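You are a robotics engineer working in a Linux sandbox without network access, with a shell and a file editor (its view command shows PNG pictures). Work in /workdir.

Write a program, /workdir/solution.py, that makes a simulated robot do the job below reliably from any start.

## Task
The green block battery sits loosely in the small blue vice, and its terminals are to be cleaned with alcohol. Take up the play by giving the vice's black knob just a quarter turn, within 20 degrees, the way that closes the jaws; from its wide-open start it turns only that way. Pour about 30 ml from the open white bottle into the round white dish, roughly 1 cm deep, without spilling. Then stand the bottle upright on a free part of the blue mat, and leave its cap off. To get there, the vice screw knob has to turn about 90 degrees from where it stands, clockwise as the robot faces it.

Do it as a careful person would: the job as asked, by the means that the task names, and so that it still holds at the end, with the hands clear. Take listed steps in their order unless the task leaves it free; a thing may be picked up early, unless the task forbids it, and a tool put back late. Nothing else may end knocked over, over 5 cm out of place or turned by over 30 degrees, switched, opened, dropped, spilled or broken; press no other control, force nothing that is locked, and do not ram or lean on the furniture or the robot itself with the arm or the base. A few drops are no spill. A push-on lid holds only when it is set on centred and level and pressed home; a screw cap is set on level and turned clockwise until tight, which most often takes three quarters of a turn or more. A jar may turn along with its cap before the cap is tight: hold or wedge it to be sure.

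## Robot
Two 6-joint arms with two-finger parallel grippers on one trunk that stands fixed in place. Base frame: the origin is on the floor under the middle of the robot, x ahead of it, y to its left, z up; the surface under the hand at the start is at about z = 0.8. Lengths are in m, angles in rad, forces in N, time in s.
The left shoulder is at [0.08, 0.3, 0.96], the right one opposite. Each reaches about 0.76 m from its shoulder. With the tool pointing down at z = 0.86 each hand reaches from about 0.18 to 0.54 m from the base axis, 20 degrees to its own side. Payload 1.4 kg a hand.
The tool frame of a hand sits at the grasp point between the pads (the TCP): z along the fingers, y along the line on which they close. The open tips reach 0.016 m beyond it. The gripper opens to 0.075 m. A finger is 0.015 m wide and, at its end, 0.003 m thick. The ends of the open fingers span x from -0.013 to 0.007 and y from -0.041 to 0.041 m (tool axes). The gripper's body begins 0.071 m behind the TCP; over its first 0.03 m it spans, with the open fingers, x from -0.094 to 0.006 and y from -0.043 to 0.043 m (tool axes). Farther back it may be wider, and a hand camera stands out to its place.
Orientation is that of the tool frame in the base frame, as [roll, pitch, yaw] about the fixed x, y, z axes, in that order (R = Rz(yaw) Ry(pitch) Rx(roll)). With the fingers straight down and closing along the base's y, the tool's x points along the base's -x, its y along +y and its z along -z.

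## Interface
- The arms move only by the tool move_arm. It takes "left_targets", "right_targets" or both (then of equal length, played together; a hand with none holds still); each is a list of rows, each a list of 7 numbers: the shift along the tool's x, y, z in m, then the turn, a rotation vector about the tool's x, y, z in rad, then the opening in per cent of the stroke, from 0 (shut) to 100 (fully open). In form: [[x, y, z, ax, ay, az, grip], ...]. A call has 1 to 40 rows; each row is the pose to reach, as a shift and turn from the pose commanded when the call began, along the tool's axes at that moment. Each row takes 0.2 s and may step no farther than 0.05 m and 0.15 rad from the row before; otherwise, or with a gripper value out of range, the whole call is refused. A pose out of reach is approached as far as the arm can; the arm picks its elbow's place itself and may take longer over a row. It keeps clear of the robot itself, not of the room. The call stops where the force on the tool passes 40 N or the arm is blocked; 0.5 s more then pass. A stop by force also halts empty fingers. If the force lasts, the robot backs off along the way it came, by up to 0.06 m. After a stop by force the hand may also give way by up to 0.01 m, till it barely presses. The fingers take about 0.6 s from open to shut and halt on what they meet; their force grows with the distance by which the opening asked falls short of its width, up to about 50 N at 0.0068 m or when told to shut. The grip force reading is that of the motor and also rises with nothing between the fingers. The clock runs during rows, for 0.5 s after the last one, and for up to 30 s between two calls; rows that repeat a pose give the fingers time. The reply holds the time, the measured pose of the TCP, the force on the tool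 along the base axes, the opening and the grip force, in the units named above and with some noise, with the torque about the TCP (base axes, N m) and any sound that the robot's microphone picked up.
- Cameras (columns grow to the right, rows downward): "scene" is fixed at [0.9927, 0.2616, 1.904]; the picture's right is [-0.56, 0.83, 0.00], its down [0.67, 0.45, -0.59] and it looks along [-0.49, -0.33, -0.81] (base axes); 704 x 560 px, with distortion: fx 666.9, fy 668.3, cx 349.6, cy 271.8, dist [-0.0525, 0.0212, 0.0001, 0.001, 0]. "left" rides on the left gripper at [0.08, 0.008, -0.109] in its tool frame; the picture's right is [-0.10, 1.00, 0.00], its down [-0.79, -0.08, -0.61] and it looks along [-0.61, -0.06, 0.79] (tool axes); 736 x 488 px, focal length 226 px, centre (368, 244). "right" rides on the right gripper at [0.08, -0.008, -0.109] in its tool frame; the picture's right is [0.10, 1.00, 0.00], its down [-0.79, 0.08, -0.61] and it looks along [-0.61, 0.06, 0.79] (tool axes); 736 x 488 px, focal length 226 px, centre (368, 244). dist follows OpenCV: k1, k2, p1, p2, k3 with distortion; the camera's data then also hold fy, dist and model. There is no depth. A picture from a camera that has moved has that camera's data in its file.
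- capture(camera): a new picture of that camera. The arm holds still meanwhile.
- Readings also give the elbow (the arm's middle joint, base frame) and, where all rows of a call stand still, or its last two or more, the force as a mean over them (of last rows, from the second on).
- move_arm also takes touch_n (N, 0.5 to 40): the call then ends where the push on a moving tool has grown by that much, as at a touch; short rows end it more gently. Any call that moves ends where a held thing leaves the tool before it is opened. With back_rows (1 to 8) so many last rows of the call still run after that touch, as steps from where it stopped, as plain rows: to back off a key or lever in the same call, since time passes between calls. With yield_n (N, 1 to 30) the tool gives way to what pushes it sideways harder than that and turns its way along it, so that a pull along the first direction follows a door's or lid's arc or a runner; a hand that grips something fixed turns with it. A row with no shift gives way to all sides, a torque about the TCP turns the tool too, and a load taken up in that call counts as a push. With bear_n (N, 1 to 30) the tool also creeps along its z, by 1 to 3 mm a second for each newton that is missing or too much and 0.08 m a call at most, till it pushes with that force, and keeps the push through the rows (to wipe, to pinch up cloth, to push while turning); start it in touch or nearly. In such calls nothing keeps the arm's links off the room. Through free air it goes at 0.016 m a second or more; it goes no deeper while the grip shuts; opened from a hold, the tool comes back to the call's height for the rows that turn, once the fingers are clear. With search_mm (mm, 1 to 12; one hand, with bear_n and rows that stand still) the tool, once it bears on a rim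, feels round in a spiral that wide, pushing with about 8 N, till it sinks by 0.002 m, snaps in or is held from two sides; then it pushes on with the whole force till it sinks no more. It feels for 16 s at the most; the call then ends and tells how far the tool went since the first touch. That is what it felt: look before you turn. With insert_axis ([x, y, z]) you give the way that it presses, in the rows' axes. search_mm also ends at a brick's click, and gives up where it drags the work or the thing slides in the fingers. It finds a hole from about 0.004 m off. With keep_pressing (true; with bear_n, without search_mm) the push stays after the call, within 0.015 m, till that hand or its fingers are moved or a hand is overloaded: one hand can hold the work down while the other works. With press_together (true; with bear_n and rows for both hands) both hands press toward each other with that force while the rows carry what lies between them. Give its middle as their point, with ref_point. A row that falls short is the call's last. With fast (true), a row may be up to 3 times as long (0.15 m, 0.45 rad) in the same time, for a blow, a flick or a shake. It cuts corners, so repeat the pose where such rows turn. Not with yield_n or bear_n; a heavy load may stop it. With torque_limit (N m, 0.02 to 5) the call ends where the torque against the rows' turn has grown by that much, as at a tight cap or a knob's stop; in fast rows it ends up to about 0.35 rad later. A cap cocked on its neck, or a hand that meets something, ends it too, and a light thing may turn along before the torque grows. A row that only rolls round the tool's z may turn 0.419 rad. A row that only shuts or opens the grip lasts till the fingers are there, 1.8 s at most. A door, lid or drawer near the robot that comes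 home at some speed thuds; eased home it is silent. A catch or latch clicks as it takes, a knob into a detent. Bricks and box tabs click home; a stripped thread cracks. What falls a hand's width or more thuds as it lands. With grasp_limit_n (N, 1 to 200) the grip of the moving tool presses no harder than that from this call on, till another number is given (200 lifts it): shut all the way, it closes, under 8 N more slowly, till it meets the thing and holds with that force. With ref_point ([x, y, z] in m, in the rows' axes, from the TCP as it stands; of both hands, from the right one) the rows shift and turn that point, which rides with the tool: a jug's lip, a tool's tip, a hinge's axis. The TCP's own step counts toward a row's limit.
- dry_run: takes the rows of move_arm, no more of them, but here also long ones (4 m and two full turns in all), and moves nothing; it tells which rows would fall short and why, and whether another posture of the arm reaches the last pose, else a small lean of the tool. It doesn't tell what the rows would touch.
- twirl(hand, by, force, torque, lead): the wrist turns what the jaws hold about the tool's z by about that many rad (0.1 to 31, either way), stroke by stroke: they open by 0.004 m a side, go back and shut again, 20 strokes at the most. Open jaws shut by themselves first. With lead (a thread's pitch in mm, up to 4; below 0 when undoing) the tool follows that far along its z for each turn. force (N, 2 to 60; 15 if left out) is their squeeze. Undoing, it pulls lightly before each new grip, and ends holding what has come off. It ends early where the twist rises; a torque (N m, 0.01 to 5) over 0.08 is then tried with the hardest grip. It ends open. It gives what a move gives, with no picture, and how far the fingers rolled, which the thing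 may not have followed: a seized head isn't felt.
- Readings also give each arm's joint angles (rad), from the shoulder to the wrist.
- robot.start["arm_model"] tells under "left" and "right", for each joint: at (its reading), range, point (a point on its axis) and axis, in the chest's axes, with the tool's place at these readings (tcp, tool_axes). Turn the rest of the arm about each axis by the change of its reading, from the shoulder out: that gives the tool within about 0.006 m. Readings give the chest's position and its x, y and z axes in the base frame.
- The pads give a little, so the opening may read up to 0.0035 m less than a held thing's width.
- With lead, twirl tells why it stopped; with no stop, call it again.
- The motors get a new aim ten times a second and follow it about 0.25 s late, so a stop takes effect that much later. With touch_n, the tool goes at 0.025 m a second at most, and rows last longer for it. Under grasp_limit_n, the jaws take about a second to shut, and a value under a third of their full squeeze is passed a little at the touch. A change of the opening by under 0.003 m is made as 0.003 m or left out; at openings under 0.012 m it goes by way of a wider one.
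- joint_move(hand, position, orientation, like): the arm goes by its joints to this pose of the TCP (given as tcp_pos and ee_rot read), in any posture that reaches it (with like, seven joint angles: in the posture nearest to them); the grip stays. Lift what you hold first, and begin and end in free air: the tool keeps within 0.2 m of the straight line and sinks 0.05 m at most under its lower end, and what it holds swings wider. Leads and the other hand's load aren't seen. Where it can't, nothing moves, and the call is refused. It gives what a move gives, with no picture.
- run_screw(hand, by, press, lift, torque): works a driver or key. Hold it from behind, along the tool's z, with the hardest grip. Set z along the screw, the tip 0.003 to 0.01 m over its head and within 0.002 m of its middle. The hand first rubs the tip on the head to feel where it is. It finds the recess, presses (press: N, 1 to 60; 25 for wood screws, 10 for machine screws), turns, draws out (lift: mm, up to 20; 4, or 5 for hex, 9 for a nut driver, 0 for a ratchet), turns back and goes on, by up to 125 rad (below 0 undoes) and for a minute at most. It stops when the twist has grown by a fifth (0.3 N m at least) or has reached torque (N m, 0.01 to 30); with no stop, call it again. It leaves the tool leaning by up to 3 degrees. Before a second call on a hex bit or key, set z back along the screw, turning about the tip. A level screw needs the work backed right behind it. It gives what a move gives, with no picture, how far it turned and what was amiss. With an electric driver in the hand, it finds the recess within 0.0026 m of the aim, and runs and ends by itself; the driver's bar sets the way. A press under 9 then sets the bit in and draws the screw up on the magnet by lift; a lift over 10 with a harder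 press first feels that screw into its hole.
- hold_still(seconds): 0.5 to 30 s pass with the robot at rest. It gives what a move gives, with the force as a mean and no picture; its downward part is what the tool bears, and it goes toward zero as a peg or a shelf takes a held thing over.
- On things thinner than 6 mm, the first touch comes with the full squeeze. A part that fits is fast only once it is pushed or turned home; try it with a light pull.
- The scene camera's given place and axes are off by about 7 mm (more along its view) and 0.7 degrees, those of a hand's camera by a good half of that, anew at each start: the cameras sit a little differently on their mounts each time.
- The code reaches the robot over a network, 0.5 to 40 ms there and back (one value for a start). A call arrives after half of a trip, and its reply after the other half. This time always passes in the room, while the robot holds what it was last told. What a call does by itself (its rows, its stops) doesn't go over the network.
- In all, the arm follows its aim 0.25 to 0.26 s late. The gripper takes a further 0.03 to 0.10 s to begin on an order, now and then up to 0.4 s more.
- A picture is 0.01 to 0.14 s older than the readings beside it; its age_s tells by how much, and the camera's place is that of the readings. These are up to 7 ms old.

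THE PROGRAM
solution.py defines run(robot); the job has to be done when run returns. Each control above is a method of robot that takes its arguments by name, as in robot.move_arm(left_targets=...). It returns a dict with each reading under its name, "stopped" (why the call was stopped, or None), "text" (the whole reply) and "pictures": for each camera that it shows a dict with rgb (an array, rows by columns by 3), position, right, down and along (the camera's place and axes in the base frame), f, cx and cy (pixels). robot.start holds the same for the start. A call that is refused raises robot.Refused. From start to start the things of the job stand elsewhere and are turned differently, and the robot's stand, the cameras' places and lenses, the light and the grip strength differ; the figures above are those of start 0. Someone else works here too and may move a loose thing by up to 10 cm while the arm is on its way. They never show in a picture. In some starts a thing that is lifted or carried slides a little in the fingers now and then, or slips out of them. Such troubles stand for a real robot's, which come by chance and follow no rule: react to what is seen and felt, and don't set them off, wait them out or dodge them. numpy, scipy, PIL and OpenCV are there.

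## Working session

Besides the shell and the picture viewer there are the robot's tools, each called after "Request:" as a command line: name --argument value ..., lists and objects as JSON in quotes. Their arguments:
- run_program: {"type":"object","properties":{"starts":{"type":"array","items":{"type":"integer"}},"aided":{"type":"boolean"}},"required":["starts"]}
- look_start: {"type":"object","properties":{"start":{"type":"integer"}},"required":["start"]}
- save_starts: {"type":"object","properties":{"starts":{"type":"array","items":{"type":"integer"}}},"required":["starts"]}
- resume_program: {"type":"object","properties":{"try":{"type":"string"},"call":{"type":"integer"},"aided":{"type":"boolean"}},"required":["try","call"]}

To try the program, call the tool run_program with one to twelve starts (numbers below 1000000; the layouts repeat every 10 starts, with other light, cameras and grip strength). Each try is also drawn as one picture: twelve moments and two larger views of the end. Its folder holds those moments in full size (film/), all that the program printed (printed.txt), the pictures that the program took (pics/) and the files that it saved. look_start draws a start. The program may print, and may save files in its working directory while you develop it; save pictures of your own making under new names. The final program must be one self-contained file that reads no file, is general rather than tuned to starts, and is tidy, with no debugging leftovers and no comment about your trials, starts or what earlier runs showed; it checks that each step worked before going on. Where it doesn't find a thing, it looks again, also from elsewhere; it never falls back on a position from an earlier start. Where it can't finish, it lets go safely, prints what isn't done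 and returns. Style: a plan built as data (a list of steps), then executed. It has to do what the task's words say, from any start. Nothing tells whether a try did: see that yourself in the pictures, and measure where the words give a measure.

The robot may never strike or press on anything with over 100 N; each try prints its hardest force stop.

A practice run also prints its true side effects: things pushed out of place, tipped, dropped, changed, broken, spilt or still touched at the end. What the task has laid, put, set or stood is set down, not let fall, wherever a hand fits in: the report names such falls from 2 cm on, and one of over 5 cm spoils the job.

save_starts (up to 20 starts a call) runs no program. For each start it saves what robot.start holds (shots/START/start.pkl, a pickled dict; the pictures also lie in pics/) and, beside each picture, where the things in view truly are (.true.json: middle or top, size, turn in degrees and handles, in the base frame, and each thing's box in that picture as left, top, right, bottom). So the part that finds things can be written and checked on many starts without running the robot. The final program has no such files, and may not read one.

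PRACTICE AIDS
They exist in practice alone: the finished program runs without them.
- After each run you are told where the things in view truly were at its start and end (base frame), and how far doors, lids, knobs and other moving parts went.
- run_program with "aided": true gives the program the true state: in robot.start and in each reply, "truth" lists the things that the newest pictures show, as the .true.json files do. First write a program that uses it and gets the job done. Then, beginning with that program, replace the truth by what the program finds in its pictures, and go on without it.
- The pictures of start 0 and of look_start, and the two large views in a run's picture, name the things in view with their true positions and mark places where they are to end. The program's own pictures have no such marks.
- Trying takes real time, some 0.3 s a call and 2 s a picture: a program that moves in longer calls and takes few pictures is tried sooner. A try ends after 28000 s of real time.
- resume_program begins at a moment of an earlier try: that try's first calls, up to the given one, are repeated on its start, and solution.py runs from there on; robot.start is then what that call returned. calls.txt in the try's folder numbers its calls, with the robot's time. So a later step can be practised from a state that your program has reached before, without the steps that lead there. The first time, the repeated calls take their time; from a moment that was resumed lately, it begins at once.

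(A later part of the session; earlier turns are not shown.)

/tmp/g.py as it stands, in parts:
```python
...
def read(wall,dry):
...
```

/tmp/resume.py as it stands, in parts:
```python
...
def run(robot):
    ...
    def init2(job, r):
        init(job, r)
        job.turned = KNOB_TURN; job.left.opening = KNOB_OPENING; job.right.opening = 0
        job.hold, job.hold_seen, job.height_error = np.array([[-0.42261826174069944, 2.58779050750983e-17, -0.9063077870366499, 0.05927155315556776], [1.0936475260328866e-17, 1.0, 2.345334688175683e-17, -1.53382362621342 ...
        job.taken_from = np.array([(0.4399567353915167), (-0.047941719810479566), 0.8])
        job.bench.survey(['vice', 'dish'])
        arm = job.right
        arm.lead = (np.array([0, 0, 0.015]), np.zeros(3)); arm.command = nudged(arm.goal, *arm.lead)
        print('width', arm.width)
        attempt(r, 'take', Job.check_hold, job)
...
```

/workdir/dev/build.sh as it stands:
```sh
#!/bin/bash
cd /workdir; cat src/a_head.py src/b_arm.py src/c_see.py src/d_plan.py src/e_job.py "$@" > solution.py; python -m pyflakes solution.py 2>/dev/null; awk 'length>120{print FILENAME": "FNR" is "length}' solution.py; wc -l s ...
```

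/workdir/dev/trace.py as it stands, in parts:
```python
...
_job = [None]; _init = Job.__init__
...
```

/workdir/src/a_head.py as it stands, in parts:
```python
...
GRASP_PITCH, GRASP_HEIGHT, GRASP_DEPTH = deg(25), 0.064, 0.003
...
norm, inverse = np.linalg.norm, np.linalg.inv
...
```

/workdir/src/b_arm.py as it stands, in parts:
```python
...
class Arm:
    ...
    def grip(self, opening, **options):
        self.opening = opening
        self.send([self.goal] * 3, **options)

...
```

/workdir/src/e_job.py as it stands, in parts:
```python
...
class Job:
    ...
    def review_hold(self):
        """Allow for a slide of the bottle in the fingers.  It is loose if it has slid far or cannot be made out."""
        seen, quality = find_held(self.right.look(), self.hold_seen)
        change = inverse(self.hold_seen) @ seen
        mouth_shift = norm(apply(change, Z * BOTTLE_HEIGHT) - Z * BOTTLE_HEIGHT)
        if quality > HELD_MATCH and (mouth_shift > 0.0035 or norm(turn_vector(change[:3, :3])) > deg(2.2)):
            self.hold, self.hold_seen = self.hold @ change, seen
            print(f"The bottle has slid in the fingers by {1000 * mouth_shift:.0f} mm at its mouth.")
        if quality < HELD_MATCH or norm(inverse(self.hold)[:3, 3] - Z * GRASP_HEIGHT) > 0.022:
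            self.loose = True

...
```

Request:
resume_program --try "025_start131" --call 77 --aided true

```text
start 131: the program crashed; ended at 103 s after 2 calls; force stops 0; side effects: alcohol bottle is still touched; picture: runs/034_start131/film.png
truly, at the start (base frame, m): vice screw knob middle [0.439, 0.25, 0.828], turned to -0.0 degrees (shut 0.0, open 2340.0); alcohol bottle middle [0.438, -0.049, 0.866], turned 83.0 degrees; solvent dish middle [0.384, 0.11, 0.815], turned 68.0 degrees; blue bench mat middle [0.775, -0.23, 0.801], turned -90.0 degrees; vice jaw middle [0.505, 0.25, 0.833], slid to 0.0 (shut 0.0, open 0.026); small vice middle [0.51, 0.25, 0.826], turned -90.0 degrees; block battery middle [0.528, 0.252, 0.834], turned 107.0 degrees; lid middle [0.55, -0.15, 0.808], turned -90.0 degrees; wide heat-shrink sleeve middle [0.618, -0.36, 0.805], turned -25.0 degrees; wide heat-shrink sleeve middle [0.634, -0.322, 0.805], turned -80.0 degrees; thin heat-shrink sleeve middle [0.638, -0.252, 0.803], turned -70.0 degrees; curved tweezers middle [0.623, -0.166, 0.803], turned -90.0 degrees; tweezers leaf middle [0.623, -0.166, 0.807], turned to 5.0 degrees (shut 5.0, open 0.0); solid-core audio wire middle [0.681, -0.372, 0.803], turned -90.0 degrees; processor chip middle [0.7, -0.242, 0.811], turned -90.0 degrees; board power switch middle [0.712, -0.294, 0.816], slid to 0.0 (shut 0.0, open 0.006)
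truly, at the end (base frame, m): vice screw knob middle [0.439, 0.251, 0.828], turned to 92.9 degrees (shut 0.0, open 2340.0); alcohol bottle middle [0.441, -0.046, 0.869], turned 80.0 degrees; solvent dish middle [0.384, 0.11, 0.815], turned 68.0 degrees; blue bench mat middle [0.775, -0.23, 0.801], turned -90.0 degrees; lid middle [0.55, -0.15, 0.808], turned -90.0 degrees; tweezers leaf middle [0.623, -0.166, 0.807], turned to 5.0 degrees (shut 5.0, open 0.0); curved tweezers middle [0.623, -0.166, 0.803], turned -90.0 degrees; video chip middle [0.709, -0.078, 0.811], turned -90.0 degrees; thin heat-shrink sleeve middle [0.638, -0.252, 0.803], turned -70.0 degrees; flux brush middle [0.659, 0.145, 0.807], turned -28.0 degrees; vice jaw middle [0.506, 0.251, 0.833], slid to 0.001 (shut 0.0, open 0.026); block battery middle [0.528, 0.252, 0.834], turned -144.0 degrees; small vice middle [0.51, 0.251, 0.826], turned -91.0 degrees; phase trimmer wheel middle [0.736, -0.15, 0.81], turned to -0.0 degrees (shut -130.0, open 130.0); bus buffer chip middle [0.729, -0.18, 0.811], turned -90.0 degrees; upright blue capacitor middle [0.763, -0.089, 0.824], turned to -0.0 degrees (shut 0.0, open 68.0)
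truly, parts that move: vice screw knob turns from 0 (shut) to 2340 (open) degrees: -0 at the start, -0 to 92.9 on the way, 92.9 at the end; vice jaw slides from 0 (shut) to 26 (open) mm: 0 at the start, 0 to 1 on the way, 1 at the end; tweezers leaf turns from 5 (shut) to 0 (open) degrees: 5 at the start, 5 to 5 on the way, 5 at the end; board power switch slides from 0 (shut) to 6 (open) mm: 0 at the start, 0 to 0 on the way, 0 at the end; reset button slides from 0 (shut) to 2 (open) mm: -0 at the start, -0 to -0 on the way, -0 at the end; phase trimmer wheel turns from -130 (shut) to 130 (open) degrees: -0 at the start, -0 to -0 on the way, -0 at the end; upright blue capacitor turns from 0 (shut) to 68 (open) degrees: -0 at the start, -0 to -0 on the way, -0 at the end
width 0.0446
Traceback (most recent call last):
  File "solution.py", line 1431, in run
    _run(Proxy())
    ~~~~^^^^^^^^^
  File "solution.py", line 1336, in run
    job, failures = Job(robot), Counter()
                    ~~~^^^^^^^
  File "solution.py", line 1429, in init2
    attempt(r, 'take', Job.check_hold, job)
    ~~~~~~~^^^^^^^^^^^^^^^^^^^^^^^^^^^^^^^^
  File "solution.py", line 1326, in attempt
    action(job)
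    ~~~~~~^^^^^
  File "solution.py", line 1137, in check_hold
    self.review_hold()
    ~~~~~~~~~~~~~~~~^^
  File "solution.py", line 1123, in review_hold
    seen, quality = find_held(self.right.look(), self.hold_seen)
                    ~~~~~~~~~^^^^^^^^^^^^^^^^^^^^^^^^^^^^^^^^^^^
  File "solution.py", line 1360, in g
    _say(name, show(r, *a), f'{_time.process_time() - t:.2f}s'); return r
               ~~~~^^^^^^^
  File "solution.py", line 1374, in <lambda>
    _wrap('find_held', lambda r, p, h: f'q {r[1]:.2f} mouth {1000 * (apply(inverse(h) @ r[0], Z * .133) - Z * .133).round(4)} rot {np.degrees(turn_vector((inverse(h) @ r[0])[:3, :3])).round(1)} w {_arms["right"].width}')
                                                                                                                                                                                                     ~~~~~^^^^^^^^^
KeyError: 'right'
```

```bash
cd /workdir; sed -i "s/        arm = job.right$/        arm = _arms['right'] = job.right/" dev/mk_resume.py; python dev/mk_resume.py > /tmp/resume.py && dev/build.sh dev/trace.py /tmp/resume.py | tail -1
```

```text
1432 solution.py
```

Request:
resume_program --try "025_start131" --call 77 --aided true

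```text
start 131: the program ran to its end; ended at 324 s after 300 calls; force stops 0; side effects: none; picture: runs/035_start131/film.png
truly, at the start (base frame, m): vice screw knob middle [0.439, 0.25, 0.828], turned to -0.0 degrees (shut 0.0, open 2340.0); alcohol bottle middle [0.438, -0.049, 0.866], turned 83.0 degrees; solvent dish middle [0.384, 0.11, 0.815], turned 68.0 degrees; blue bench mat middle [0.775, -0.23, 0.801], turned -90.0 degrees; vice jaw middle [0.505, 0.25, 0.833], slid to 0.0 (shut 0.0, open 0.026); small vice middle [0.51, 0.25, 0.826], turned -90.0 degrees; block battery middle [0.528, 0.252, 0.834], turned 107.0 degrees; lid middle [0.55, -0.15, 0.808], turned -90.0 degrees; wide heat-shrink sleeve middle [0.618, -0.36, 0.805], turned -25.0 degrees; wide heat-shrink sleeve middle [0.634, -0.322, 0.805], turned -80.0 degrees; thin heat-shrink sleeve middle [0.638, -0.252, 0.803], turned -70.0 degrees; curved tweezers middle [0.623, -0.166, 0.803], turned -90.0 degrees; tweezers leaf middle [0.623, -0.166, 0.807], turned to 5.0 degrees (shut 5.0, open 0.0); solid-core audio wire middle [0.681, -0.372, 0.803], turned -90.0 degrees; processor chip middle [0.7, -0.242, 0.811], turned -90.0 degrees; board power switch middle [0.712, -0.294, 0.816], slid to 0.0 (shut 0.0, open 0.006)
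truly, at the end (base frame, m): vice screw knob middle [0.439, 0.251, 0.828], turned to 92.9 degrees (shut 0.0, open 2340.0); alcohol bottle middle [0.65, 0.021, 0.868], turned 77.0 degrees; solvent dish middle [0.384, 0.11, 0.815], turned 68.0 degrees; blue bench mat middle [0.775, -0.23, 0.801], turned -90.0 degrees; vice jaw middle [0.506, 0.251, 0.833], slid to 0.001 (shut 0.0, open 0.026); block battery middle [0.528, 0.252, 0.834], turned -144.0 degrees; small vice middle [0.51, 0.251, 0.826], turned -91.0 degrees
truly, parts that move: vice screw knob turns from 0 (shut) to 2340 (open) degrees: -0 at the start, -0 to 92.9 on the way, 92.9 at the end; vice jaw slides from 0 (shut) to 26 (open) mm: 0 at the start, 0 to 1 on the way, 1 at the end; tweezers leaf turns from 5 (shut) to 0 (open) degrees: 5 at the start, 5 to 5 on the way, 5 at the end; board power switch slides from 0 (shut) to 6 (open) mm: 0 at the start, 0 to 0 on the way, 0 at the end; phase trimmer wheel turns from -130 (shut) to 130 (open) degrees: -0 at the start, -0 to -0 on the way, -0 at the end; upright blue capacitor turns from 0 (shut) to 68 (open) degrees: -0 at the start, -0 to -0 on the way, -0 at the end; reset button slides from 0 (shut) to 2 (open) mm: -0 at the start, -0 to -0 on the way, -0 at the end; hue trimmer wheel turns from -130 (shut) to 130 (open) degrees: -0 at the start, -0 to -0 on the way, -0 at the end
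width 0.0446
The bottle has slid in the fingers by 46 mm at its mouth.
Could not take: the bottle has come loose in the fingers.
The bottle has slid in the fingers by 19 mm at its mouth.
Could not pour into the dish: the right arm was stopped: stopped in row 4 (right hand): the held thing left the tool; the commanded pose is now the measured one.
The bottle has slid in the fingers by 4 mm at its mouth.
The bottle has slid in the fingers by 3 mm at its mouth.
The bottle has slid in the fingers by 4 mm at its mouth.
The bottle has slid in the fingers by 2 mm at its mouth.
The dish holds about 32 ml.
The bottle has slid in the fingers by 6 mm at its mouth.
The bottle has slid in the fingers by 4 mm at its mouth.
The bottle stands on the mat.
The job is done.
```

```bash
cd /workdir; grep -v "read_dish\|down goal" runs/035_start131/log.txt | cut -c1-330; grep -c . runs/035_start131/log.txt
```

```text
   0.0 find_in_scene vice [0.4174 0.2869] yaw -0 q 0.57 5.90s
   0.0 find_in_scene dish [0.3603 0.1426] yaw 0 q 0.51 1.94s
   0.0 find_held q 0.64 mouth [  6.3  -8.9 -44.8] rot [ 9.8  2.2 -2. ] w 0.0446 0.22s
   0.0 find_held q 0.65 mouth [ 0.2 -0.1  0. ] rot [ 0.1 -0.  -0.1] w 0.0446 0.05s
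 116.5 find_in_scene vice [0.4174 0.2869] yaw -0 q 0.57 5.50s
 116.5 find_in_scene bottle [ 0.4161 -0.0123] yaw 0 q 0.67 1.79s
 116.5 find_in_scene dish [0.3604 0.1425] yaw 0 q 0.54 1.68s
 116.5 choose_grasp 44 0.13s
 132.5 find_from_hand bottle r=0.025 [ 0.4398 -0.0406  0.7984] yaw -0 q 0.65 0.24s
 132.5 choose_grasp 34 0.14s
 135.9 find_from_hand bottle r=0.025 [ 0.4401 -0.0419  0.7991] yaw 0 q 0.62 0.23s
 138.0 find_from_hand bottle r=0.025 [ 0.4403 -0.0394  0.7998] yaw 0 q 0.66 0.21s
 139.4 find_from_hand bottle r=0.025 [ 0.4383 -0.0376  0.8012] yaw 0 q 0.65 0.22s
 140.6 find_from_hand bottle r=0.025 [ 0.4384 -0.0376  0.8012] yaw 0 q 0.64 0.23s
 145.3 find_held q 0.49 mouth [-1.7 -2.1  1.3] rot [ 0.7 -0.7  0.1] w 0.0478 0.04s
 147.1 find_held q 0.63 mouth [  4.3  -0.6 -18. ] rot [ 0.7  0.4 -1.2] w 0.0486 0.23s
 149.4 find_held q 0.61 mouth [-0.1  0.  -0.3] rot [-0.   0.  -0.1] w 0.0483 0.04s
 149.4 choose_pour head 42 toward 102 eye [0.0438 0.1627 0.1564] 1.83s
 153.4 SEND [ 0.4196 -0.016   0.9437] lead (array([-0.0005,  0.0006,  0.0168]), array([ 0.0081, -0.0006,  0.0049])) ik [ 0.6562  0.1035  2.2914 -0.3957  1.5295 -0.0237] joints [0.637, 0.143, 0.0, 2.293, -0.476, 1.555, -0.017] [-2.5831 -1.5359  0.0349 -1.5359  0.0349 -2.0595] [3.0194 2.0595 3.0543 1.5359 3.1067 2.0595] time_s: 15
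 163.0 find_in_scene vice [0.4174 0.2871] yaw -1 q 0.57 5.55s
 163.0 find_in_scene bottle [ 0.4229 -0.0105] yaw 0 q 0.67 1.90s
 163.0 find_in_scene dish [0.3603 0.1427] yaw 0 q 0.53 1.86s
 163.0 choose_grasp 44 0.14s
 179.4 find_from_hand bottle r=0.025 [ 0.4459 -0.0392  0.7987] yaw 0 q 0.65 0.25s
 179.4 choose_grasp 34 0.15s
 182.9 find_from_hand bottle r=0.025 [ 0.4466 -0.0384  0.7992] yaw 0 q 0.63 0.23s
 184.9 find_from_hand bottle r=0.025 [ 0.4464 -0.0361  0.7991] yaw 0 q 0.68 0.24s
 186.3 find_from_hand bottle r=0.025 [ 0.4454 -0.0358  0.8012] yaw 0 q 0.66 0.24s
 188.3 find_from_hand bottle r=0.025 [ 0.4451 -0.0354  0.8012] yaw 0 q 0.64 0.25s
 192.3 find_held q 0.49 mouth [-1.8 -1.4  0.5] rot [ 0.5 -0.5  0. ] w 0.0478 0.06s
 194.8 find_held q 0.45 mouth [ 0.6 -0.6 -0. ] rot [ 0.3  0.2 -0.1] w 0.0478 0.05s
 196.3 find_held q 0.50 mouth [ 0.3 -0.6  0.2] rot [ 0.4  0.1 -0. ] w 0.0478 0.04s
 196.3 choose_pour head 82 toward 122 eye [-0.0437  0.1628  0.1564] 1.95s
 200.9 find_held q 0.43 mouth [ 0.5 -0.8 -0. ] rot [ 0.   0.  -0.1] w 0.0478 0.04s
 203.0 find_held q 0.42 mouth [ 0.2 -0.7 -0.1] rot [ 0.   0.2 -0.1] w 0.0478 0.04s
 212.2 find_from_hand dish r=0.025 [0.3823 0.1157 0.8025] yaw -0 q 0.88 0.15s
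 212.2 find_from_hand dish r=0.025 [0.3872 0.1094 0.8018] yaw -0 q 0.51 0.14s
 214.8 find_held q 0.43 mouth [-1.5 -1.8  0.3] rot [ 0.4 -0.9  0.1] w 0.0478 0.04s
 217.0 find_held q 0.52 mouth [ 1.  -1.3 -0.5] rot [ 0.5  0.7 -0.1] w 0.0478 0.04s
 218.6 find_mouth [ 0.5 -0.7 -1.2] q 0.63 0.04s
 219.9 find_held q 0.48 mouth [-3.4 -0.6 -1.6] rot [-0.4 -2.5 -0.2] w 0.0478 0.04s
 224.6 find_held q 0.48 mouth [-3.   0.5 -0.8] rot [-0.1 -3.2 -0.2] w 0.0478 0.04s
 229.3 find_held q 0.48 mouth [-3.6 -0.4 -0.8] rot [ 0.1 -2.9 -0.2] w 0.0478 0.04s
 233.9 find_held q 0.49 mouth [-0.7  0.2  0.3] rot [ 0.1 -0.2 -0.2] w 0.0478 0.04s
 234.8 find_held q 0.48 mouth [-1.3  0.   0.4] rot [ 0.1 -0.6 -0.2] w 0.0478 0.04s
 235.7 find_held q 0.48 mouth [-0.4 -0.1  0.2] rot [ 0.2 -0.1 -0.2] w 0.0478 0.04s
 236.6 find_held q 0.48 mouth [-0.5  0.2  0.4] rot [-0.  -0.3 -0.2] w 0.0478 0.04s
 237.6 find_held q 0.47 mouth [-1.  -0.   0.6] rot [ 0.1 -0.6 -0.2] w 0.0478 0.04s
 238.5 find_held q 0.47 mouth [-1.6  0.   0.5] rot [-0.1 -0.4 -0.1] w 0.0478 0.04s
 239.4 find_held q 0.45 mouth [-1.1 -0.1  0.4] rot [ 0.  -0.4 -0.1] w 0.0478 0.04s
 240.3 find_held q 0.46 mouth [-0.9 -0.5  0.6] rot [-0.  -0.5 -0.1] w 0.0478 0.04s
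 241.2 find_held q 0.45 mouth [-1.5 -0.   0.5] rot [-0.  -0.6 -0.2] w 0.0478 0.04s
 242.1 find_held q 0.45 mouth [-0.6  0.2  0.4] rot [ 0.  -0.4 -0.2] w 0.0478 0.04s
 243.1 find_held q 0.45 mouth [-1.  -0.1  0.5] rot [ 0.  -0.5 -0.2] w 0.0478 0.04s
 244.0 find_held q 0.45 mouth [-1.1 -0.3  0.3] rot [ 0.  -0.5 -0.2] w 0.0478 0.04s
 244.9 find_held q 0.44 mouth [-1.8  0.1  0.2] rot [ 0.  -0.9 -0.2] w 0.0478 0.04s
 245.8 find_held q 0.49 mouth [-2.1 -0.4 -0. ] rot [ 0.1 -2.4 -0.2] w 0.0478 0.04s
 250.7 find_held q 0.51 mouth [-0.6 -0.1 -0. ] rot [-0.  -0.1 -0.1] w 0.0478 0.04s
 251.6 find_held q 0.50 mouth [-0.3  0.2 -0. ] rot [ 0.1 -0.1 -0.2] w 0.0478 0.04s
 252.5 find_held q 0.51 mouth [-0.3 -0.  -0.3] rot [ 0.  -0.1 -0.1] w 0.0478 0.04s
 253.4 find_held q 0.51 mouth [-0.3  0.4 -0. ] rot [-0.  -0.1 -0.2] w 0.0478 0.04s
 254.3 find_held q 0.50 mouth [-0.3  0.1  0.1] rot [-0.1 -0.1 -0.1] w 0.0478 0.04s
 255.4 find_held q 0.50 mouth [-0.3  0.4 -0.4] rot [-0.1 -0.1 -0.1] w 0.0478 0.04s
 256.4 find_held q 0.49 mouth [-0.1  0.3 -0. ] rot [ 0.  -0.  -0.1] w 0.0478 0.04s
 257.5 find_held q 0.50 mouth [-0.3  0.   0.1] rot [-0.   0.  -0.2] w 0.0478 0.04s
 258.4 find_held q 0.49 mouth [-0.3  0.1 -0.3] rot [-0.  -0.  -0.1] w 0.0478 0.04s
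 259.3 find_held q 0.50 mouth [-0.3  0.2  0.2] rot [-0.  -0.1 -0.1] w 0.0478 0.04s
 260.2 find_held q 0.49 mouth [-0.2  0.6 -0.2] rot [-0.1 -0.1 -0.2] w 0.0478 0.04s
 261.1 find_held q 0.49 mouth [-0.2  0.2 -0.1] rot [-0.  -0.1 -0.1] w 0.0478 0.04s
 262.1 find_held q 0.49 mouth [-0.3  0.2  0.3] rot [-0.1 -0.1 -0.1] w 0.0478 0.04s
 263.5 find_held q 0.48 mouth [-0.4  0.5 -0.1] rot [-0.1 -0.1 -0.1] w 0.0478 0.04s
 264.4 find_held q 0.49 mouth [-0.4  0.4 -0.2] rot [-0.  -0.1 -0.1] w 0.0478 0.04s
 265.3 find_held q 0.46 mouth [-0.2  0.5 -0.5] rot [-0.1 -0.1 -0.1] w 0.0478 0.04s
 266.2 find_held q 0.48 mouth [ 0.1  0.3 -0.3] rot [-0.  -0.1 -0.1] w 0.0478 0.04s
 267.2 find_held q 0.47 mouth [-0.1  0.1 -0.3] rot [-0.  -0.  -0.1] w 0.0478 0.04s
 268.1 find_held q 0.47 mouth [ 0.   0.3 -0.1] rot [-0.1 -0.1 -0.1] w 0.0478 0.04s
 283.5 choose_stand [0.645 0.02  0.802] head 30 1.06s
 287.1 find_held q 0.35 mouth [-4.1 -2.9 -3.8] rot [-1.5 -2.6  0.2] w 0.0478 0.23s
 289.9 find_held q 0.36 mouth [-0.6 -2.2 -0.2] rot [0.1 0.  0.1] w 0.0478 0.04s
 289.9 choose_stand [0.645 0.02  0.802] head 31 3.14s
 294.5 find_held q 0.37 mouth [-1.1  3.9 -0. ] rot [ 0.6  0.  -0.3] w 0.0478 0.05s
 294.5 choose_stand [0.645 0.02  0.802] head 30 3.14s
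 299.1 find_held q 0.35 mouth [ 1.2  1.8 -0.2] rot [ 0.2 -0.  -0.1] w 0.0478 0.26s
 324.3 find_in_scene vice [0.4175 0.2867] yaw -0 q 0.55 5.74s
 324.3 find_in_scene bottle [0.6323 0.0496] yaw 0 q 0.60 1.85s
 324.3 find_in_scene dish [0.36   0.1416] yaw 0 q 0.51 1.79s
155
```

View /workdir/runs/035_start131/film.png

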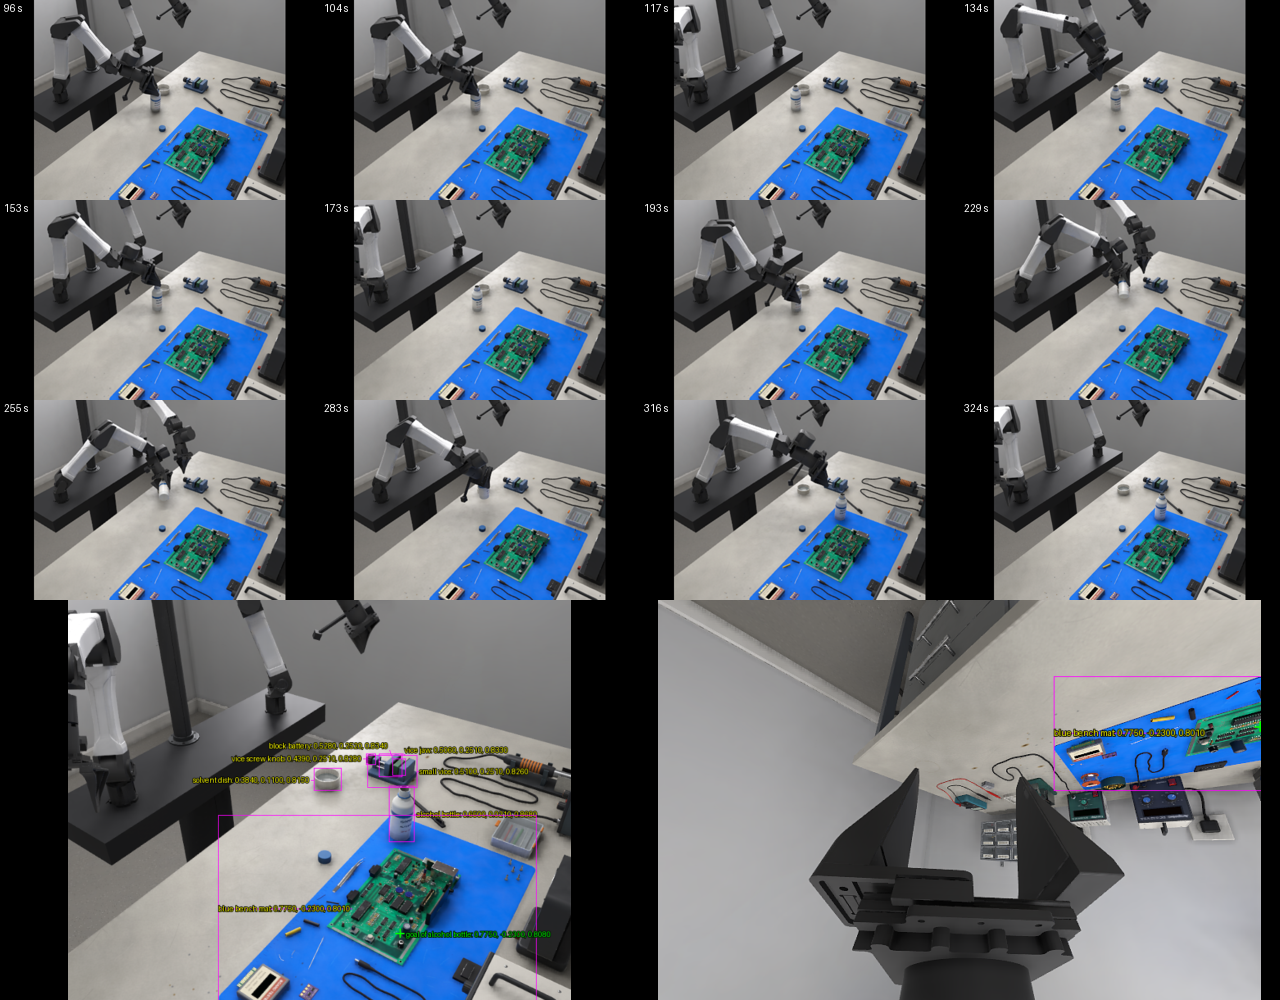

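```bash
cd /workdir; grep -n "grasp_limit_n" dev/*.py runs/*/solution.py | sed 's/: */:/' | awk -F: '{print $1": "$3}' | sort | uniq | cut -c1-170 | head -50; for f in runs/*/printed.txt; do n=$(grep -c "has slid" $f); [ $n -gt 0 ] && echo $f $(grep "has slid" $f | grep -o "[0-9]* mm" | tr '\n' ' '); done
```

```text
dev/aided1.py:         L.grip(0,grasp_limit_n=20); snap('left','gripped'); p1=L.pose
dev/aided1.py:     R.grip(0,grasp_limit_n=30); snap('right','held'); print('held',R.width,known['alcohol bottle'])
dev/aided2.py:         L.grip(0,grasp_limit_n=20); snap('left','gripped'); p1=L.pose
dev/aided2.py:     R.grip(0,grasp_limit_n=30); snap('right','held'); say('held',R.width,known['alcohol bottle'])
dev/exp2.py:     b.rows('right',[b.cmd['right']]*6,grip=0,grasp_limit_n=25); print(b.last['text']); b.snap('right','held'); print(thing(b.last,'alcohol bottle'))
dev/knobtrace2.py:         arm.grip(0, grasp_limit_n=force); rep('grip')
runs/003_start5/solution.py:     b.rows('right',[b.cmd['right']]*6,grip=0,grasp_limit_n=25); print(b.last['text']); b.snap('right','held'); print(thing(b.last,'alcohol bo
runs/004_start5/solution.py:     b.rows('right',[b.cmd['right']]*6,grip=0,grasp_limit_n=25); print(b.last['text']); b.snap('right','held'); print(thing(b.last,'alcohol bo
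runs/007_start9/solution.py:         L.grip(0,grasp_limit_n=20); snap('left','gripped'); p1=L.pose
runs/007_start9/solution.py:     R.grip(0,grasp_limit_n=30); snap('right','held'); print('held',R.width,known['alcohol bottle'])
runs/008_start9/solution.py:         L.grip(0,grasp_limit_n=20); snap('left','gripped'); p1=L.pose
runs/008_start9/solution.py:     R.grip(0,grasp_limit_n=30); snap('right','held'); print('held',R.width,known['alcohol bottle'])
runs/010_start9/solution.py:         L.grip(0,grasp_limit_n=20); snap('left','gripped'); p1=L.pose
runs/010_start9/solution.py:     R.grip(0,grasp_limit_n=30); snap('right','held'); print('held',R.width,known['alcohol bottle'])
runs/011_start0/solution.py:         L.grip(0,grasp_limit_n=20); snap('left','gripped'); p1=L.pose
runs/011_start0/solution.py:     R.grip(0,grasp_limit_n=30); snap('right','held'); say('held',R.width,known['alcohol bottle'])
runs/011_start1/solution.py:         L.grip(0,grasp_limit_n=20); snap('left','gripped'); p1=L.pose
runs/011_start1/solution.py:     R.grip(0,grasp_limit_n=30); snap('right','held'); say('held',R.width,known['alcohol bottle'])
runs/011_start2/solution.py:         L.grip(0,grasp_limit_n=20); snap('left','gripped'); p1=L.pose
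runs/011_start2/solution.py:     R.grip(0,grasp_limit_n=30); snap('right','held'); say('held',R.width,known['alcohol bottle'])
runs/011_start3/solution.py:         L.grip(0,grasp_limit_n=20); snap('left','gripped'); p1=L.pose
runs/011_start3/solution.py:     R.grip(0,grasp_limit_n=30); snap('right','held'); say('held',R.width,known['alcohol bottle'])
runs/011_start4/solution.py:         L.grip(0,grasp_limit_n=20); snap('left','gripped'); p1=L.pose
runs/011_start4/solution.py:     R.grip(0,grasp_limit_n=30); snap('right','held'); say('held',R.width,known['alcohol bottle'])
runs/012_start19/solution.py:         L.grip(0,grasp_limit_n=20); snap('left','gripped'); p1=L.pose
runs/012_start19/solution.py:     R.grip(0,grasp_limit_n=30); snap('right','held'); say('held',R.width,known['alcohol bottle'])
runs/012_start5/solution.py:         L.grip(0,grasp_limit_n=20); snap('left','gripped'); p1=L.pose
runs/012_start5/solution.py:     R.grip(0,grasp_limit_n=30); snap('right','held'); say('held',R.width,known['alcohol bottle'])
runs/012_start6/solution.py:         L.grip(0,grasp_limit_n=20); snap('left','gripped'); p1=L.pose
runs/012_start6/solution.py:     R.grip(0,grasp_limit_n=30); snap('right','held'); say('held',R.width,known['alcohol bottle'])
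runs/012_start7/solution.py:         L.grip(0,grasp_limit_n=20); snap('left','gripped'); p1=L.pose
runs/012_start7/solution.py:     R.grip(0,grasp_limit_n=30); snap('right','held'); say('held',R.width,known['alcohol bottle'])
runs/012_start8/solution.py:         L.grip(0,grasp_limit_n=20); snap('left','gripped'); p1=L.pose
runs/012_start8/solution.py:     R.grip(0,grasp_limit_n=30); snap('right','held'); say('held',R.width,known['alcohol bottle'])
runs/013_start20/solution.py:             arm.grip(0, grasp_limit_n=20)
runs/013_start20/solution.py:         arm.grip(0, grasp_limit_n=30)
runs/013_start21/solution.py:             arm.grip(0, grasp_limit_n=20)
runs/013_start21/solution.py:         arm.grip(0, grasp_limit_n=30)
runs/014_start20/solution.py:             arm.grip(0, grasp_limit_n=20)
runs/014_start20/solution.py:         arm.grip(0, grasp_limit_n=30)
runs/015_start10/solution.py:             arm.grip(0, grasp_limit_n=20)
runs/015_start10/solution.py:         arm.grip(0, grasp_limit_n=30)
runs/015_start13/solution.py:             arm.grip(0, grasp_limit_n=20)
runs/015_start13/solution.py:         arm.grip(0, grasp_limit_n=30)
runs/015_start14/solution.py:             arm.grip(0, grasp_limit_n=20)
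runs/015_start14/solution.py:         arm.grip(0, grasp_limit_n=30)
runs/015_start16/solution.py:             arm.grip(0, grasp_limit_n=20)
runs/015_start16/solution.py:         arm.grip(0, grasp_limit_n=30)
runs/015_start17/solution.py:             arm.grip(0, grasp_limit_n=20)
runs/015_start17/solution.py:         arm.grip(0, grasp_limit_n=30)
runs/013_start21/printed.txt 3 mm 4 mm
runs/018_start22/printed.txt 6 mm 11 mm
runs/018_start23/printed.txt 4 mm 6 mm
runs/018_start24/printed.txt 8 mm
runs/018_start25/printed.txt 6 mm
runs/019_start24/printed.txt 4 mm 4 mm
runs/020_start24/printed.txt 6 mm 6 mm 7 mm
runs/021_start28/printed.txt 4 mm 4 mm
runs/021_start29/printed.txt 6 mm
runs/022_start0/printed.txt 3 mm 3 mm
runs/022_start5/printed.txt 4 mm 7 mm 8 mm
runs/023_start0/printed.txt 4 mm 4 mm
runs/023_start8/printed.txt 5 mm
runs/024_start9/printed.txt 5 mm 5 mm 3 mm 6 mm 7 mm 4 mm 2 mm 3 mm 4 mm 4 mm 5 mm 3 mm
runs/025_start2042/printed.txt 4 mm 7 mm 8 mm 5 mm
runs/025_start35353/printed.txt 8 mm 4 mm
runs/029_start2042/printed.txt 8 mm
runs/029_start900509/printed.txt 4 mm 7 mm 3 mm 8 mm 4 mm
runs/030_start900312/printed.txt 12 mm
runs/035_start131/printed.txt 46 mm 19 mm 4 mm 3 mm 4 mm 2 mm 6 mm 4 mm
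```

```bash
cd /workdir; python - <<'E'
def sub(f,a,b):
    s=open(f).read(); assert s.count(a)==1,(f,a,s.count(a)); open(f,'w').write(s.replace(a,b))
sub('src/e_job.py','arm.grip(0, grasp_limit_n=30)','arm.grip(0, grasp_limit_n=45)')
sub('src/e_job.py','- Z * GRASP_HEIGHT) > 0.022:','- Z * GRASP_HEIGHT) > 0.015:')
sub('dev/trace.py',''' w {_arms["right"].width}')''',''' w {_arms["right"].width} F {_arms["right"].reply["right_gripper_force"]} off {None if _job[0].hold is None else (1000 * (inverse(_job[0].hold)[:3, 3] - Z * GRASP_HEIGHT)).round()}')''')
E
dev/build.sh dev/trace.py | tail -1
```

```text
1408 solution.py
```

Request:
run_program --starts '[900509,131,900312,24]' --aided true

```text
start 900509: the program ran to its end; ended at 263 s after 355 calls; force stops 0; side effects: none; picture: runs/036_start900509/film.png
truly, at the start (base frame, m): vice screw knob middle [0.439, 0.2, 0.828], turned to -0.0 degrees (shut 0.0, open 2340.0); alcohol bottle middle [0.379, -0.164, 0.866], turned 108.0 degrees; solvent dish middle [0.469, 0.064, 0.815], turned 91.0 degrees; blue bench mat middle [0.775, -0.28, 0.801], turned -90.0 degrees; vice jaw middle [0.505, 0.2, 0.833], slid to 0.0 (shut 0.0, open 0.026); small vice middle [0.51, 0.2, 0.826], turned -90.0 degrees; block battery middle [0.528, 0.202, 0.834], turned 107.0 degrees; lid middle [0.55, -0.2, 0.808], turned -90.0 degrees; curved tweezers middle [0.623, -0.216, 0.803], turned -90.0 degrees; thin heat-shrink sleeve middle [0.638, -0.302, 0.803], turned -70.0 degrees; tweezers leaf middle [0.623, -0.216, 0.807], turned to 5.0 degrees (shut 5.0, open 0.0); wide heat-shrink sleeve middle [0.618, -0.41, 0.805], turned -25.0 degrees; wide heat-shrink sleeve middle [0.634, -0.372, 0.805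], turned -80.0 degrees; processor chip middle [0.7, -0.292, 0.811], turned -90.0 degrees; board power switch middle [0.712, -0.344, 0.816], slid to 0.0 (shut 0.0, open 0.006); bus buffer chip middle [0.729, -0.23, 0.811], turned -90.0 degrees
truly, at the end (base frame, m): vice screw knob middle [0.439, 0.201, 0.828], turned to 91.7 degrees (shut 0.0, open 2340.0); alcohol bottle middle [0.654, -0.47, 0.869], turned 28.0 degrees; solvent dish middle [0.469, 0.064, 0.815], turned 91.0 degrees; blue bench mat middle [0.775, -0.28, 0.801], turned -90.0 degrees; wide heat-shrink sleeve middle [0.618, -0.41, 0.805], turned -25.0 degrees; vice jaw middle [0.506, 0.201, 0.833], slid to 0.001 (shut 0.0, open 0.026)
truly, parts that move: vice screw knob turns from 0 (shut) to 2340 (open) degrees: -0 at the start, -0 to 91.7 on the way, 91.7 at the end; vice jaw slides from 0 (shut) to 26 (open) mm: 0 at the start, 0 to 1 on the way, 1 at the end; tweezers leaf turns from 5 (shut) to 0 (open) degrees: 5 at the start, 5 to 5 on the way, 5 at the end; board power switch slides from 0 (shut) to 6 (open) mm: 0 at the start, 0 to 0 on the way, 0 at the end; reset button slides from 0 (shut) to 2 (open) mm: -0 at the start, -0 to -0 on the way, -0 at the end; phase trimmer wheel turns from -130 (shut) to 130 (open) degrees: -0 at the start, -0 to -0 on the way, -0 at the end; hue trimmer wheel turns from -130 (shut) to 130 (open) degrees: -0 at the start, -0 to -0 on the way, -0 at the end; upright blue capacitor turns from 0 (shut) to 68 (open) degrees: -0 at the start, -0 to -0 on the way, -0 at the end
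The knob is turned by 90 degrees.
The bottle has slid in the fingers by 4 mm at its mouth.
The dish holds about 30 ml.
The bottle has slid in the fingers by 5 mm at its mouth.
The bottle stands on the mat.
The job is done.

start 131: the program ran to its end; ended at 240 s after 275 calls; force stops 0; side effects: none; picture: runs/036_start131/film.png
truly, at the start (base frame, m): vice screw knob middle [0.439, 0.25, 0.828], turned to -0.0 degrees (shut 0.0, open 2340.0); alcohol bottle middle [0.438, -0.049, 0.866], turned 83.0 degrees; solvent dish middle [0.384, 0.11, 0.815], turned 68.0 degrees; blue bench mat middle [0.775, -0.23, 0.801], turned -90.0 degrees; vice jaw middle [0.505, 0.25, 0.833], slid to 0.0 (shut 0.0, open 0.026); small vice middle [0.51, 0.25, 0.826], turned -90.0 degrees; block battery middle [0.528, 0.252, 0.834], turned 107.0 degrees; lid middle [0.55, -0.15, 0.808], turned -90.0 degrees; wide heat-shrink sleeve middle [0.618, -0.36, 0.805], turned -25.0 degrees; wide heat-shrink sleeve middle [0.634, -0.322, 0.805], turned -80.0 degrees; thin heat-shrink sleeve middle [0.638, -0.252, 0.803], turned -70.0 degrees; curved tweezers middle [0.623, -0.166, 0.803], turned -90.0 degrees; tweezers leaf middle [0.623, -0.166, 0.807], turned to 5.0 degrees (shut 5.0, open 0.0); solid-core audio wire middle [0.681, -0.372, 0.803], turned -90.0 degrees; processor chip middle [0.7, -0.242, 0.811], turned -90.0 degrees; board power switch middle [0.712, -0.294, 0.816], slid to 0.0 (shut 0.0, open 0.006)
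truly, at the end (base frame, m): vice screw knob middle [0.439, 0.251, 0.828], turned to 92.5 degrees (shut 0.0, open 2340.0); alcohol bottle middle [0.668, 0.029, 0.868], turned 83.0 degrees; solvent dish middle [0.384, 0.11, 0.815], turned 68.0 degrees; blue bench mat middle [0.775, -0.23, 0.801], turned -90.0 degrees; vice jaw middle [0.506, 0.251, 0.833], slid to 0.001 (shut 0.0, open 0.026); block battery middle [0.528, 0.252, 0.834], turned -144.0 degrees; small vice middle [0.51, 0.251, 0.826], turned -91.0 degrees
truly, parts that move: vice screw knob turns from 0 (shut) to 2340 (open) degrees: -0 at the start, -0 to 92.5 on the way, 92.5 at the end; vice jaw slides from 0 (shut) to 26 (open) mm: 0 at the start, 0 to 1 on the way, 1 at the end; tweezers leaf turns from 5 (shut) to 0 (open) degrees: 5 at the start, 5 to 5 on the way, 5 at the end; board power switch slides from 0 (shut) to 6 (open) mm: 0 at the start, 0 to 0 on the way, 0 at the end; reset button slides from 0 (shut) to 2 (open) mm: -0 at the start, -0 to -0 on the way, -0 at the end; phase trimmer wheel turns from -130 (shut) to 130 (open) degrees: -0 at the start, -0 to -0 on the way, -0 at the end; upright blue capacitor turns from 0 (shut) to 68 (open) degrees: -0 at the start, -0 to -0 on the way, -0 at the end; hue trimmer wheel turns from -130 (shut) to 130 (open) degrees: -0 at the start, -0 to -0 on the way, -0 at the end
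The knob is turned by 90 degrees.
The bottle has slid in the fingers by 13 mm at its mouth.
The dish holds about 28 ml.
The bottle has slid in the fingers by 3 mm at its mouth.
The bottle has slid in the fingers by 7 mm at its mouth.
Could not stand the bottle on the mat: the bottle has come loose in the fingers.
The bottle stands on the mat.
The job is done.

start 900312: the program ran to its end; ended at 186 s after 237 calls; force stops 0; side effects: none; picture: runs/036_start900312/film.png
truly, at the start (base frame, m): vice screw knob middle [0.439, 0.2, 0.828], turned to -0.0 degrees (shut 0.0, open 2340.0); alcohol bottle middle [0.422, -0.197, 0.866], turned 75.0 degrees; solvent dish middle [0.403, 0.083, 0.815], turned -134.0 degrees; blue bench mat middle [0.775, -0.28, 0.801], turned -90.0 degrees; vice jaw middle [0.505, 0.2, 0.833], slid to 0.0 (shut 0.0, open 0.026); small vice middle [0.51, 0.2, 0.826], turned -90.0 degrees; block battery middle [0.528, 0.202, 0.834], turned 107.0 degrees; lid middle [0.55, -0.2, 0.808], turned -90.0 degrees; curved tweezers middle [0.623, -0.216, 0.803], turned -90.0 degrees; thin heat-shrink sleeve middle [0.638, -0.302, 0.803], turned -70.0 degrees; tweezers leaf middle [0.623, -0.216, 0.807], turned to 5.0 degrees (shut 5.0, open 0.0); wide heat-shrink sleeve middle [0.618, -0.41, 0.805], turned -25.0 degrees; wide heat-shrink sleeve middle [0.634, -0.372, 0.805], turned -80.0 degrees; processor chip middle [0.7, -0.292, 0.811], turned -90.0 degrees; board power switch middle [0.712, -0.344, 0.816], slid to 0.0 (shut 0.0, open 0.006); bus buffer chip middle [0.729, -0.23, 0.811], turned -90.0 degrees
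truly, at the end (base frame, m): vice screw knob middle [0.439, 0.202, 0.828], turned to 93.5 degrees (shut 0.0, open 2340.0); alcohol bottle middle [0.652, -0.037, 0.868], turned 43.0 degrees; solvent dish middle [0.403, 0.083, 0.815], turned -134.0 degrees; blue bench mat middle [0.775, -0.28, 0.801], turned -90.0 degrees; wide heat-shrink sleeve middle [0.618, -0.41, 0.805], turned -25.0 degrees; vice jaw middle [0.506, 0.201, 0.833], slid to 0.001 (shut 0.0, open 0.026)
truly, parts that move: vice screw knob turns from 0 (shut) to 2340 (open) degrees: -0 at the start, -0 to 93.5 on the way, 93.5 at the end; vice jaw slides from 0 (shut) to 26 (open) mm: 0 at the start, 0 to 1 on the way, 1 at the end; tweezers leaf turns from 5 (shut) to 0 (open) degrees: 5 at the start, 5 to 5 on the way, 5 at the end; board power switch slides from 0 (shut) to 6 (open) mm: 0 at the start, 0 to 0 on the way, 0 at the end; phase trimmer wheel turns from -130 (shut) to 130 (open) degrees: -0 at the start, -0 to -0 on the way, -0 at the end; hue trimmer wheel turns from -130 (shut) to 130 (open) degrees: -0 at the start, -0 to -0 on the way, -0 at the end; upright blue capacitor turns from 0 (shut) to 68 (open) degrees: -0 at the start, -0 to -0 on the way, -0 at the end
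The knob is turned by 89 degrees.
The bottle has slid in the fingers by 6 mm at its mouth.
The dish holds about 28 ml.
The bottle has slid in the fingers by 4 mm at its mouth.
The bottle has slid in the fingers by 10 mm at its mouth.
The bottle stands on the mat.
The job is done.

start 24: the program ran to its end; ended at 219 s after 281 calls; force stops 0; side effects: none; picture: runs/036_start24/film.png
truly, at the start (base frame, m): vice screw knob middle [0.489, 0.25, 0.828], turned to -0.0 degrees (shut 0.0, open 2340.0); alcohol bottle middle [0.576, -0.038, 0.866], turned 135.0 degrees; solvent dish middle [0.448, 0.076, 0.815], turned 106.0 degrees; blue bench mat middle [0.825, -0.23, 0.801], turned -90.0 degrees; vice jaw middle [0.555, 0.25, 0.833], slid to 0.0 (shut 0.0, open 0.026); small vice middle [0.56, 0.25, 0.826], turned -90.0 degrees; block battery middle [0.578, 0.252, 0.834], turned 107.0 degrees; lid middle [0.6, -0.15, 0.808], turned -90.0 degrees; wide heat-shrink sleeve middle [0.668, -0.36, 0.805], turned -25.0 degrees; wide heat-shrink sleeve middle [0.684, -0.322, 0.805], turned -80.0 degrees; curved tweezers middle [0.673, -0.166, 0.803], turned -90.0 degrees; tweezers leaf middle [0.673, -0.166, 0.807], turned to 5.0 degrees (shut 5.0, open 0.0); solid-core audio wire middle [0.731, -0.372, 0.803], turned -90.0 degrees; processor chip middle [0.75, -0.242, 0.811], turned -90.0 degrees; test cartridge middle [0.696, -0.49, 0.809], turned -90.0 degrees; flux brush middle [0.709, 0.145, 0.807], turned -28.0 degrees
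truly, at the end (base frame, m): vice screw knob middle [0.489, 0.25, 0.828], turned to 90.2 degrees (shut 0.0, open 2340.0); alcohol bottle middle [0.694, -0.003, 0.868], turned 133.0 degrees; solvent dish middle [0.448, 0.076, 0.815], turned 106.0 degrees; blue bench mat middle [0.825, -0.23, 0.801], turned -90.0 degrees
truly, parts that move: vice screw knob turns from 0 (shut) to 2340 (open) degrees: -0 at the start, -0 to 90.2 on the way, 90.2 at the end; vice jaw slides from 0 (shut) to 26 (open) mm: 0 at the start, 0 to 1 on the way, 1 at the end; tweezers leaf turns from 5 (shut) to 0 (open) degrees: 5 at the start, 5 to 5 on the way, 5 at the end; reset button slides from 0 (shut) to 2 (open) mm: -0 at the start, -0 to -0 on the way, -0 at the end; phase trimmer wheel turns from -130 (shut) to 130 (open) degrees: -0 at the start, -0 to -0 on the way, -0 at the end; hue trimmer wheel turns from -130 (shut) to 130 (open) degrees: -0 at the start, -0 to -0 on the way, -0 at the end; upright blue capacitor turns from 0 (shut) to 68 (open) degrees: -0 at the start, -0 to -0 on the way, -0 at the end
The knob is turned by 90 degrees.
The dish holds about 28 ml.
The bottle has slid in the fingers by 6 mm at its mouth.
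The bottle stands on the mat.
The job is done.
```

```bash
cd /workdir; for r in 036_start131 036_start900312; do echo == $r; grep  "find_held\|choose_stand\|SEND\|TROUBLE" runs/$r/log.txt | awk 'NR<5 || $0!~/find_held/ || 1' | cut -c1-130 | awk '{k=$NF; o=""; for(i=1;i<=NF;i++) if($i=="off"){for(j=i;j<NF;j++) o=o" "$j}; if (o!=p || o=="") print; p=o}'; done; for r in 036_start900509 036_start24; do grep read_dish runs/$r/log.txt | awk '{printf "%s:%s/%s ", $8,$4,$6}'; echo; done
```

```text
== 036_start131
  91.2 find_held q 0.50 mouth [-0.7 -1.1  1.2] rot [ 0.2 -0.3 -0. ] w 0.0478 F 43.8 off None 0.05s
  93.0 find_held q 0.47 mouth [ -4.   -1.5 -12.7] rot [ 1.4 -1.8 -0.1] w 0.0481 F 45.5 off [3. 0. 0.] 0.05s
  95.2 find_held q 0.48 mouth [-0.1  0.3 -0.1] rot [-0.4 -0.  -0.1] w 0.0478 F 44.8 off [ 5.  1. 13.] 0.05s
 155.2 choose_stand [0.6525 0.0275 0.802 ] head 28 0.01s
 158.0 find_held q 0.45 mouth [-2.4  1.  -1.2] rot [-1.3 -2.5  0. ] w 0.0475 F 43.3 off [ 5.  1. 13.] 0.05s
 160.7 find_held q 0.57 mouth [-0.9  1.3 -6.7] rot [-0.5 -1.4  0. ] w 0.0475 F 41.9 off [ 5.  1. 14.] 0.04s
 160.7 find_held q 0.56 mouth [0.2 0.  0.3] rot [-0.1  0.   0.1] w 0.0475 F 41.9 off [ 5. -0. 20.] 0.04s
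 208.8 find_held q 0.46 mouth [-2.6 -0.6  0.2] rot [ 0.4 -1.7  0. ] w 0.0486 F 42.2 off None 0.04s
 211.4 find_held q 0.44 mouth [ 0.1 -0.2 -0.3] rot [-0.   0.2  0.1] w 0.0483 F 41.8 off [ 3.  0. -1.] 0.04s
 212.9 choose_stand [0.66   0.0275 0.802 ] head 29 0.01s
 214.4 find_held q 0.48 mouth [ 2.6 -1.  -0.1] rot [ 0.   1.8 -0.1] w 0.0483 F 41.3 off [ 3.  0. -1.] 0.04s
== 036_start900312
  90.5 find_held q 0.48 mouth [-4.4  1.2 -0.6] rot [-0.8 -2.9 -0. ] w 0.0484 F 44.3 off None 0.05s
  92.2 find_held q 0.48 mouth [-4.   1.1 -4.4] rot [-0.6 -1.3 -0. ] w 0.0479 F 41.0 off [ 2.  0. -1.] 0.05s
  93.7 find_held q 0.48 mouth [-0.2  0.7  0. ] rot [-0.2 -0.3 -0. ] w 0.0479 F 40.6 off [ 5. -0.  3.] 0.05s
 155.3 choose_stand [ 0.645  -0.0325  0.802 ] head 25 0.01s
 157.9 find_held q 0.43 mouth [-4.  -0.1 -0.6] rot [ 0.2 -3.2  0. ] w 0.0475 F 40.2 off [ 5. -0.  3.] 0.04s
 160.4 find_held q 0.42 mouth [-9.  -1.1 -3.1] rot [ 1.1 -5.  -0. ] w 0.0473 F 38.1 off [ 5. -0.  4.] 0.04s
 160.4 choose_stand [ 0.645  -0.0325  0.802 ] head 24 0.01s
 161.6 find_held q 0.48 mouth [-2.7 -0.4  0.4] rot [ 0.3 -1.4  0.1] w 0.0473 F 37.3 off [ 9. -0.  6.] 0.05s
0.1:0.0/-20 24.5:0.0/-19 61.5:0.0/-24 50.7:0.0/-26 50.7:0.0/-26 50.7:0.0/-28 61.1:0.0/-24 63.2:0.0/-25 65.4:0.0/-29 66.7:0.0/-29 68.4:0.0/-28 69.8:0.0/-29 71.1:0.0/-29 72.0:0.0/-30 73.2:0.0/-28 74.5:0.0/-26 75.1:0.0/-30 76.3:0.0/-24 76.6:0.0/-24 77.6:0.0/-24 78.4:0.0/-21 79.1:0.0/-18 80.3:0.0/-15 80.7:0.0/-14 81.6:0.0/-15 82.6:0.0/-16 83.1:0.0/-14 84.3:0.0/-12 84.3:0.0/-11 85.3:0.0/-11 85.4:0.0/-13 85.9:0.0/-11 86.8:0.0/-7 86.8:0.0/-6 87.4:0.0/-9 62.5:10.0/22 62.5:10.8/24 62.5:10.0/23 82.5:10.8/17 83.7:10.0/18 84.0:10.0/17 84.9:10.0/19 85.5:10.0/20 86.0:10.0/19 86.5:10.0/22 86.8:0.0/-1 87.9:0.0/1 87.9:17.2/3 88.5:19.6/4 89.1:13.2/9 89.9:22.0/10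 90.1:21.2/15 90.2:27.7/11 90.2:28.5/16 90.0:30.9/16 62.2:30.9/15 62.2:29.3/14 62.2:30.1/17 
0.9:0.0/14 24.9:0.0/13 61.8:0.0/-1 63.8:0.0/-2 65.2:0.0/-3 67.1:0.0/-4 68.2:0.0/-4 70.0:0.0/-6 70.9:0.0/-8 72.2:0.0/-7 73.1:0.0/-9 74.4:0.0/-9 75.0:0.0/-9 75.9:0.0/-10 76.9:0.0/-10 77.7:0.0/-11 78.5:0.0/-11 79.2:0.0/-11 80.3:0.0/-13 80.8:0.0/-11 81.6:0.0/-12 82.3:0.0/-11 83.2:0.0/-12 84.1:0.0/-10 84.8:0.0/-12 85.6:0.0/-11 86.3:0.0/-10 87.0:0.0/-11 88.1:0.0/-11 89.2:0.0/-12 89.5:0.0/-5 90.6:0.0/-6 91.1:0.0/8 91.6:0.0/29 92.1:12.4/38 93.0:16.4/44 93.1:19.6/48 93.9:26.1/49 93.9:26.9/52 93.9:30.1/55 62.7:28.5/61 62.7:28.5/61 62.7:29.3/61 
```

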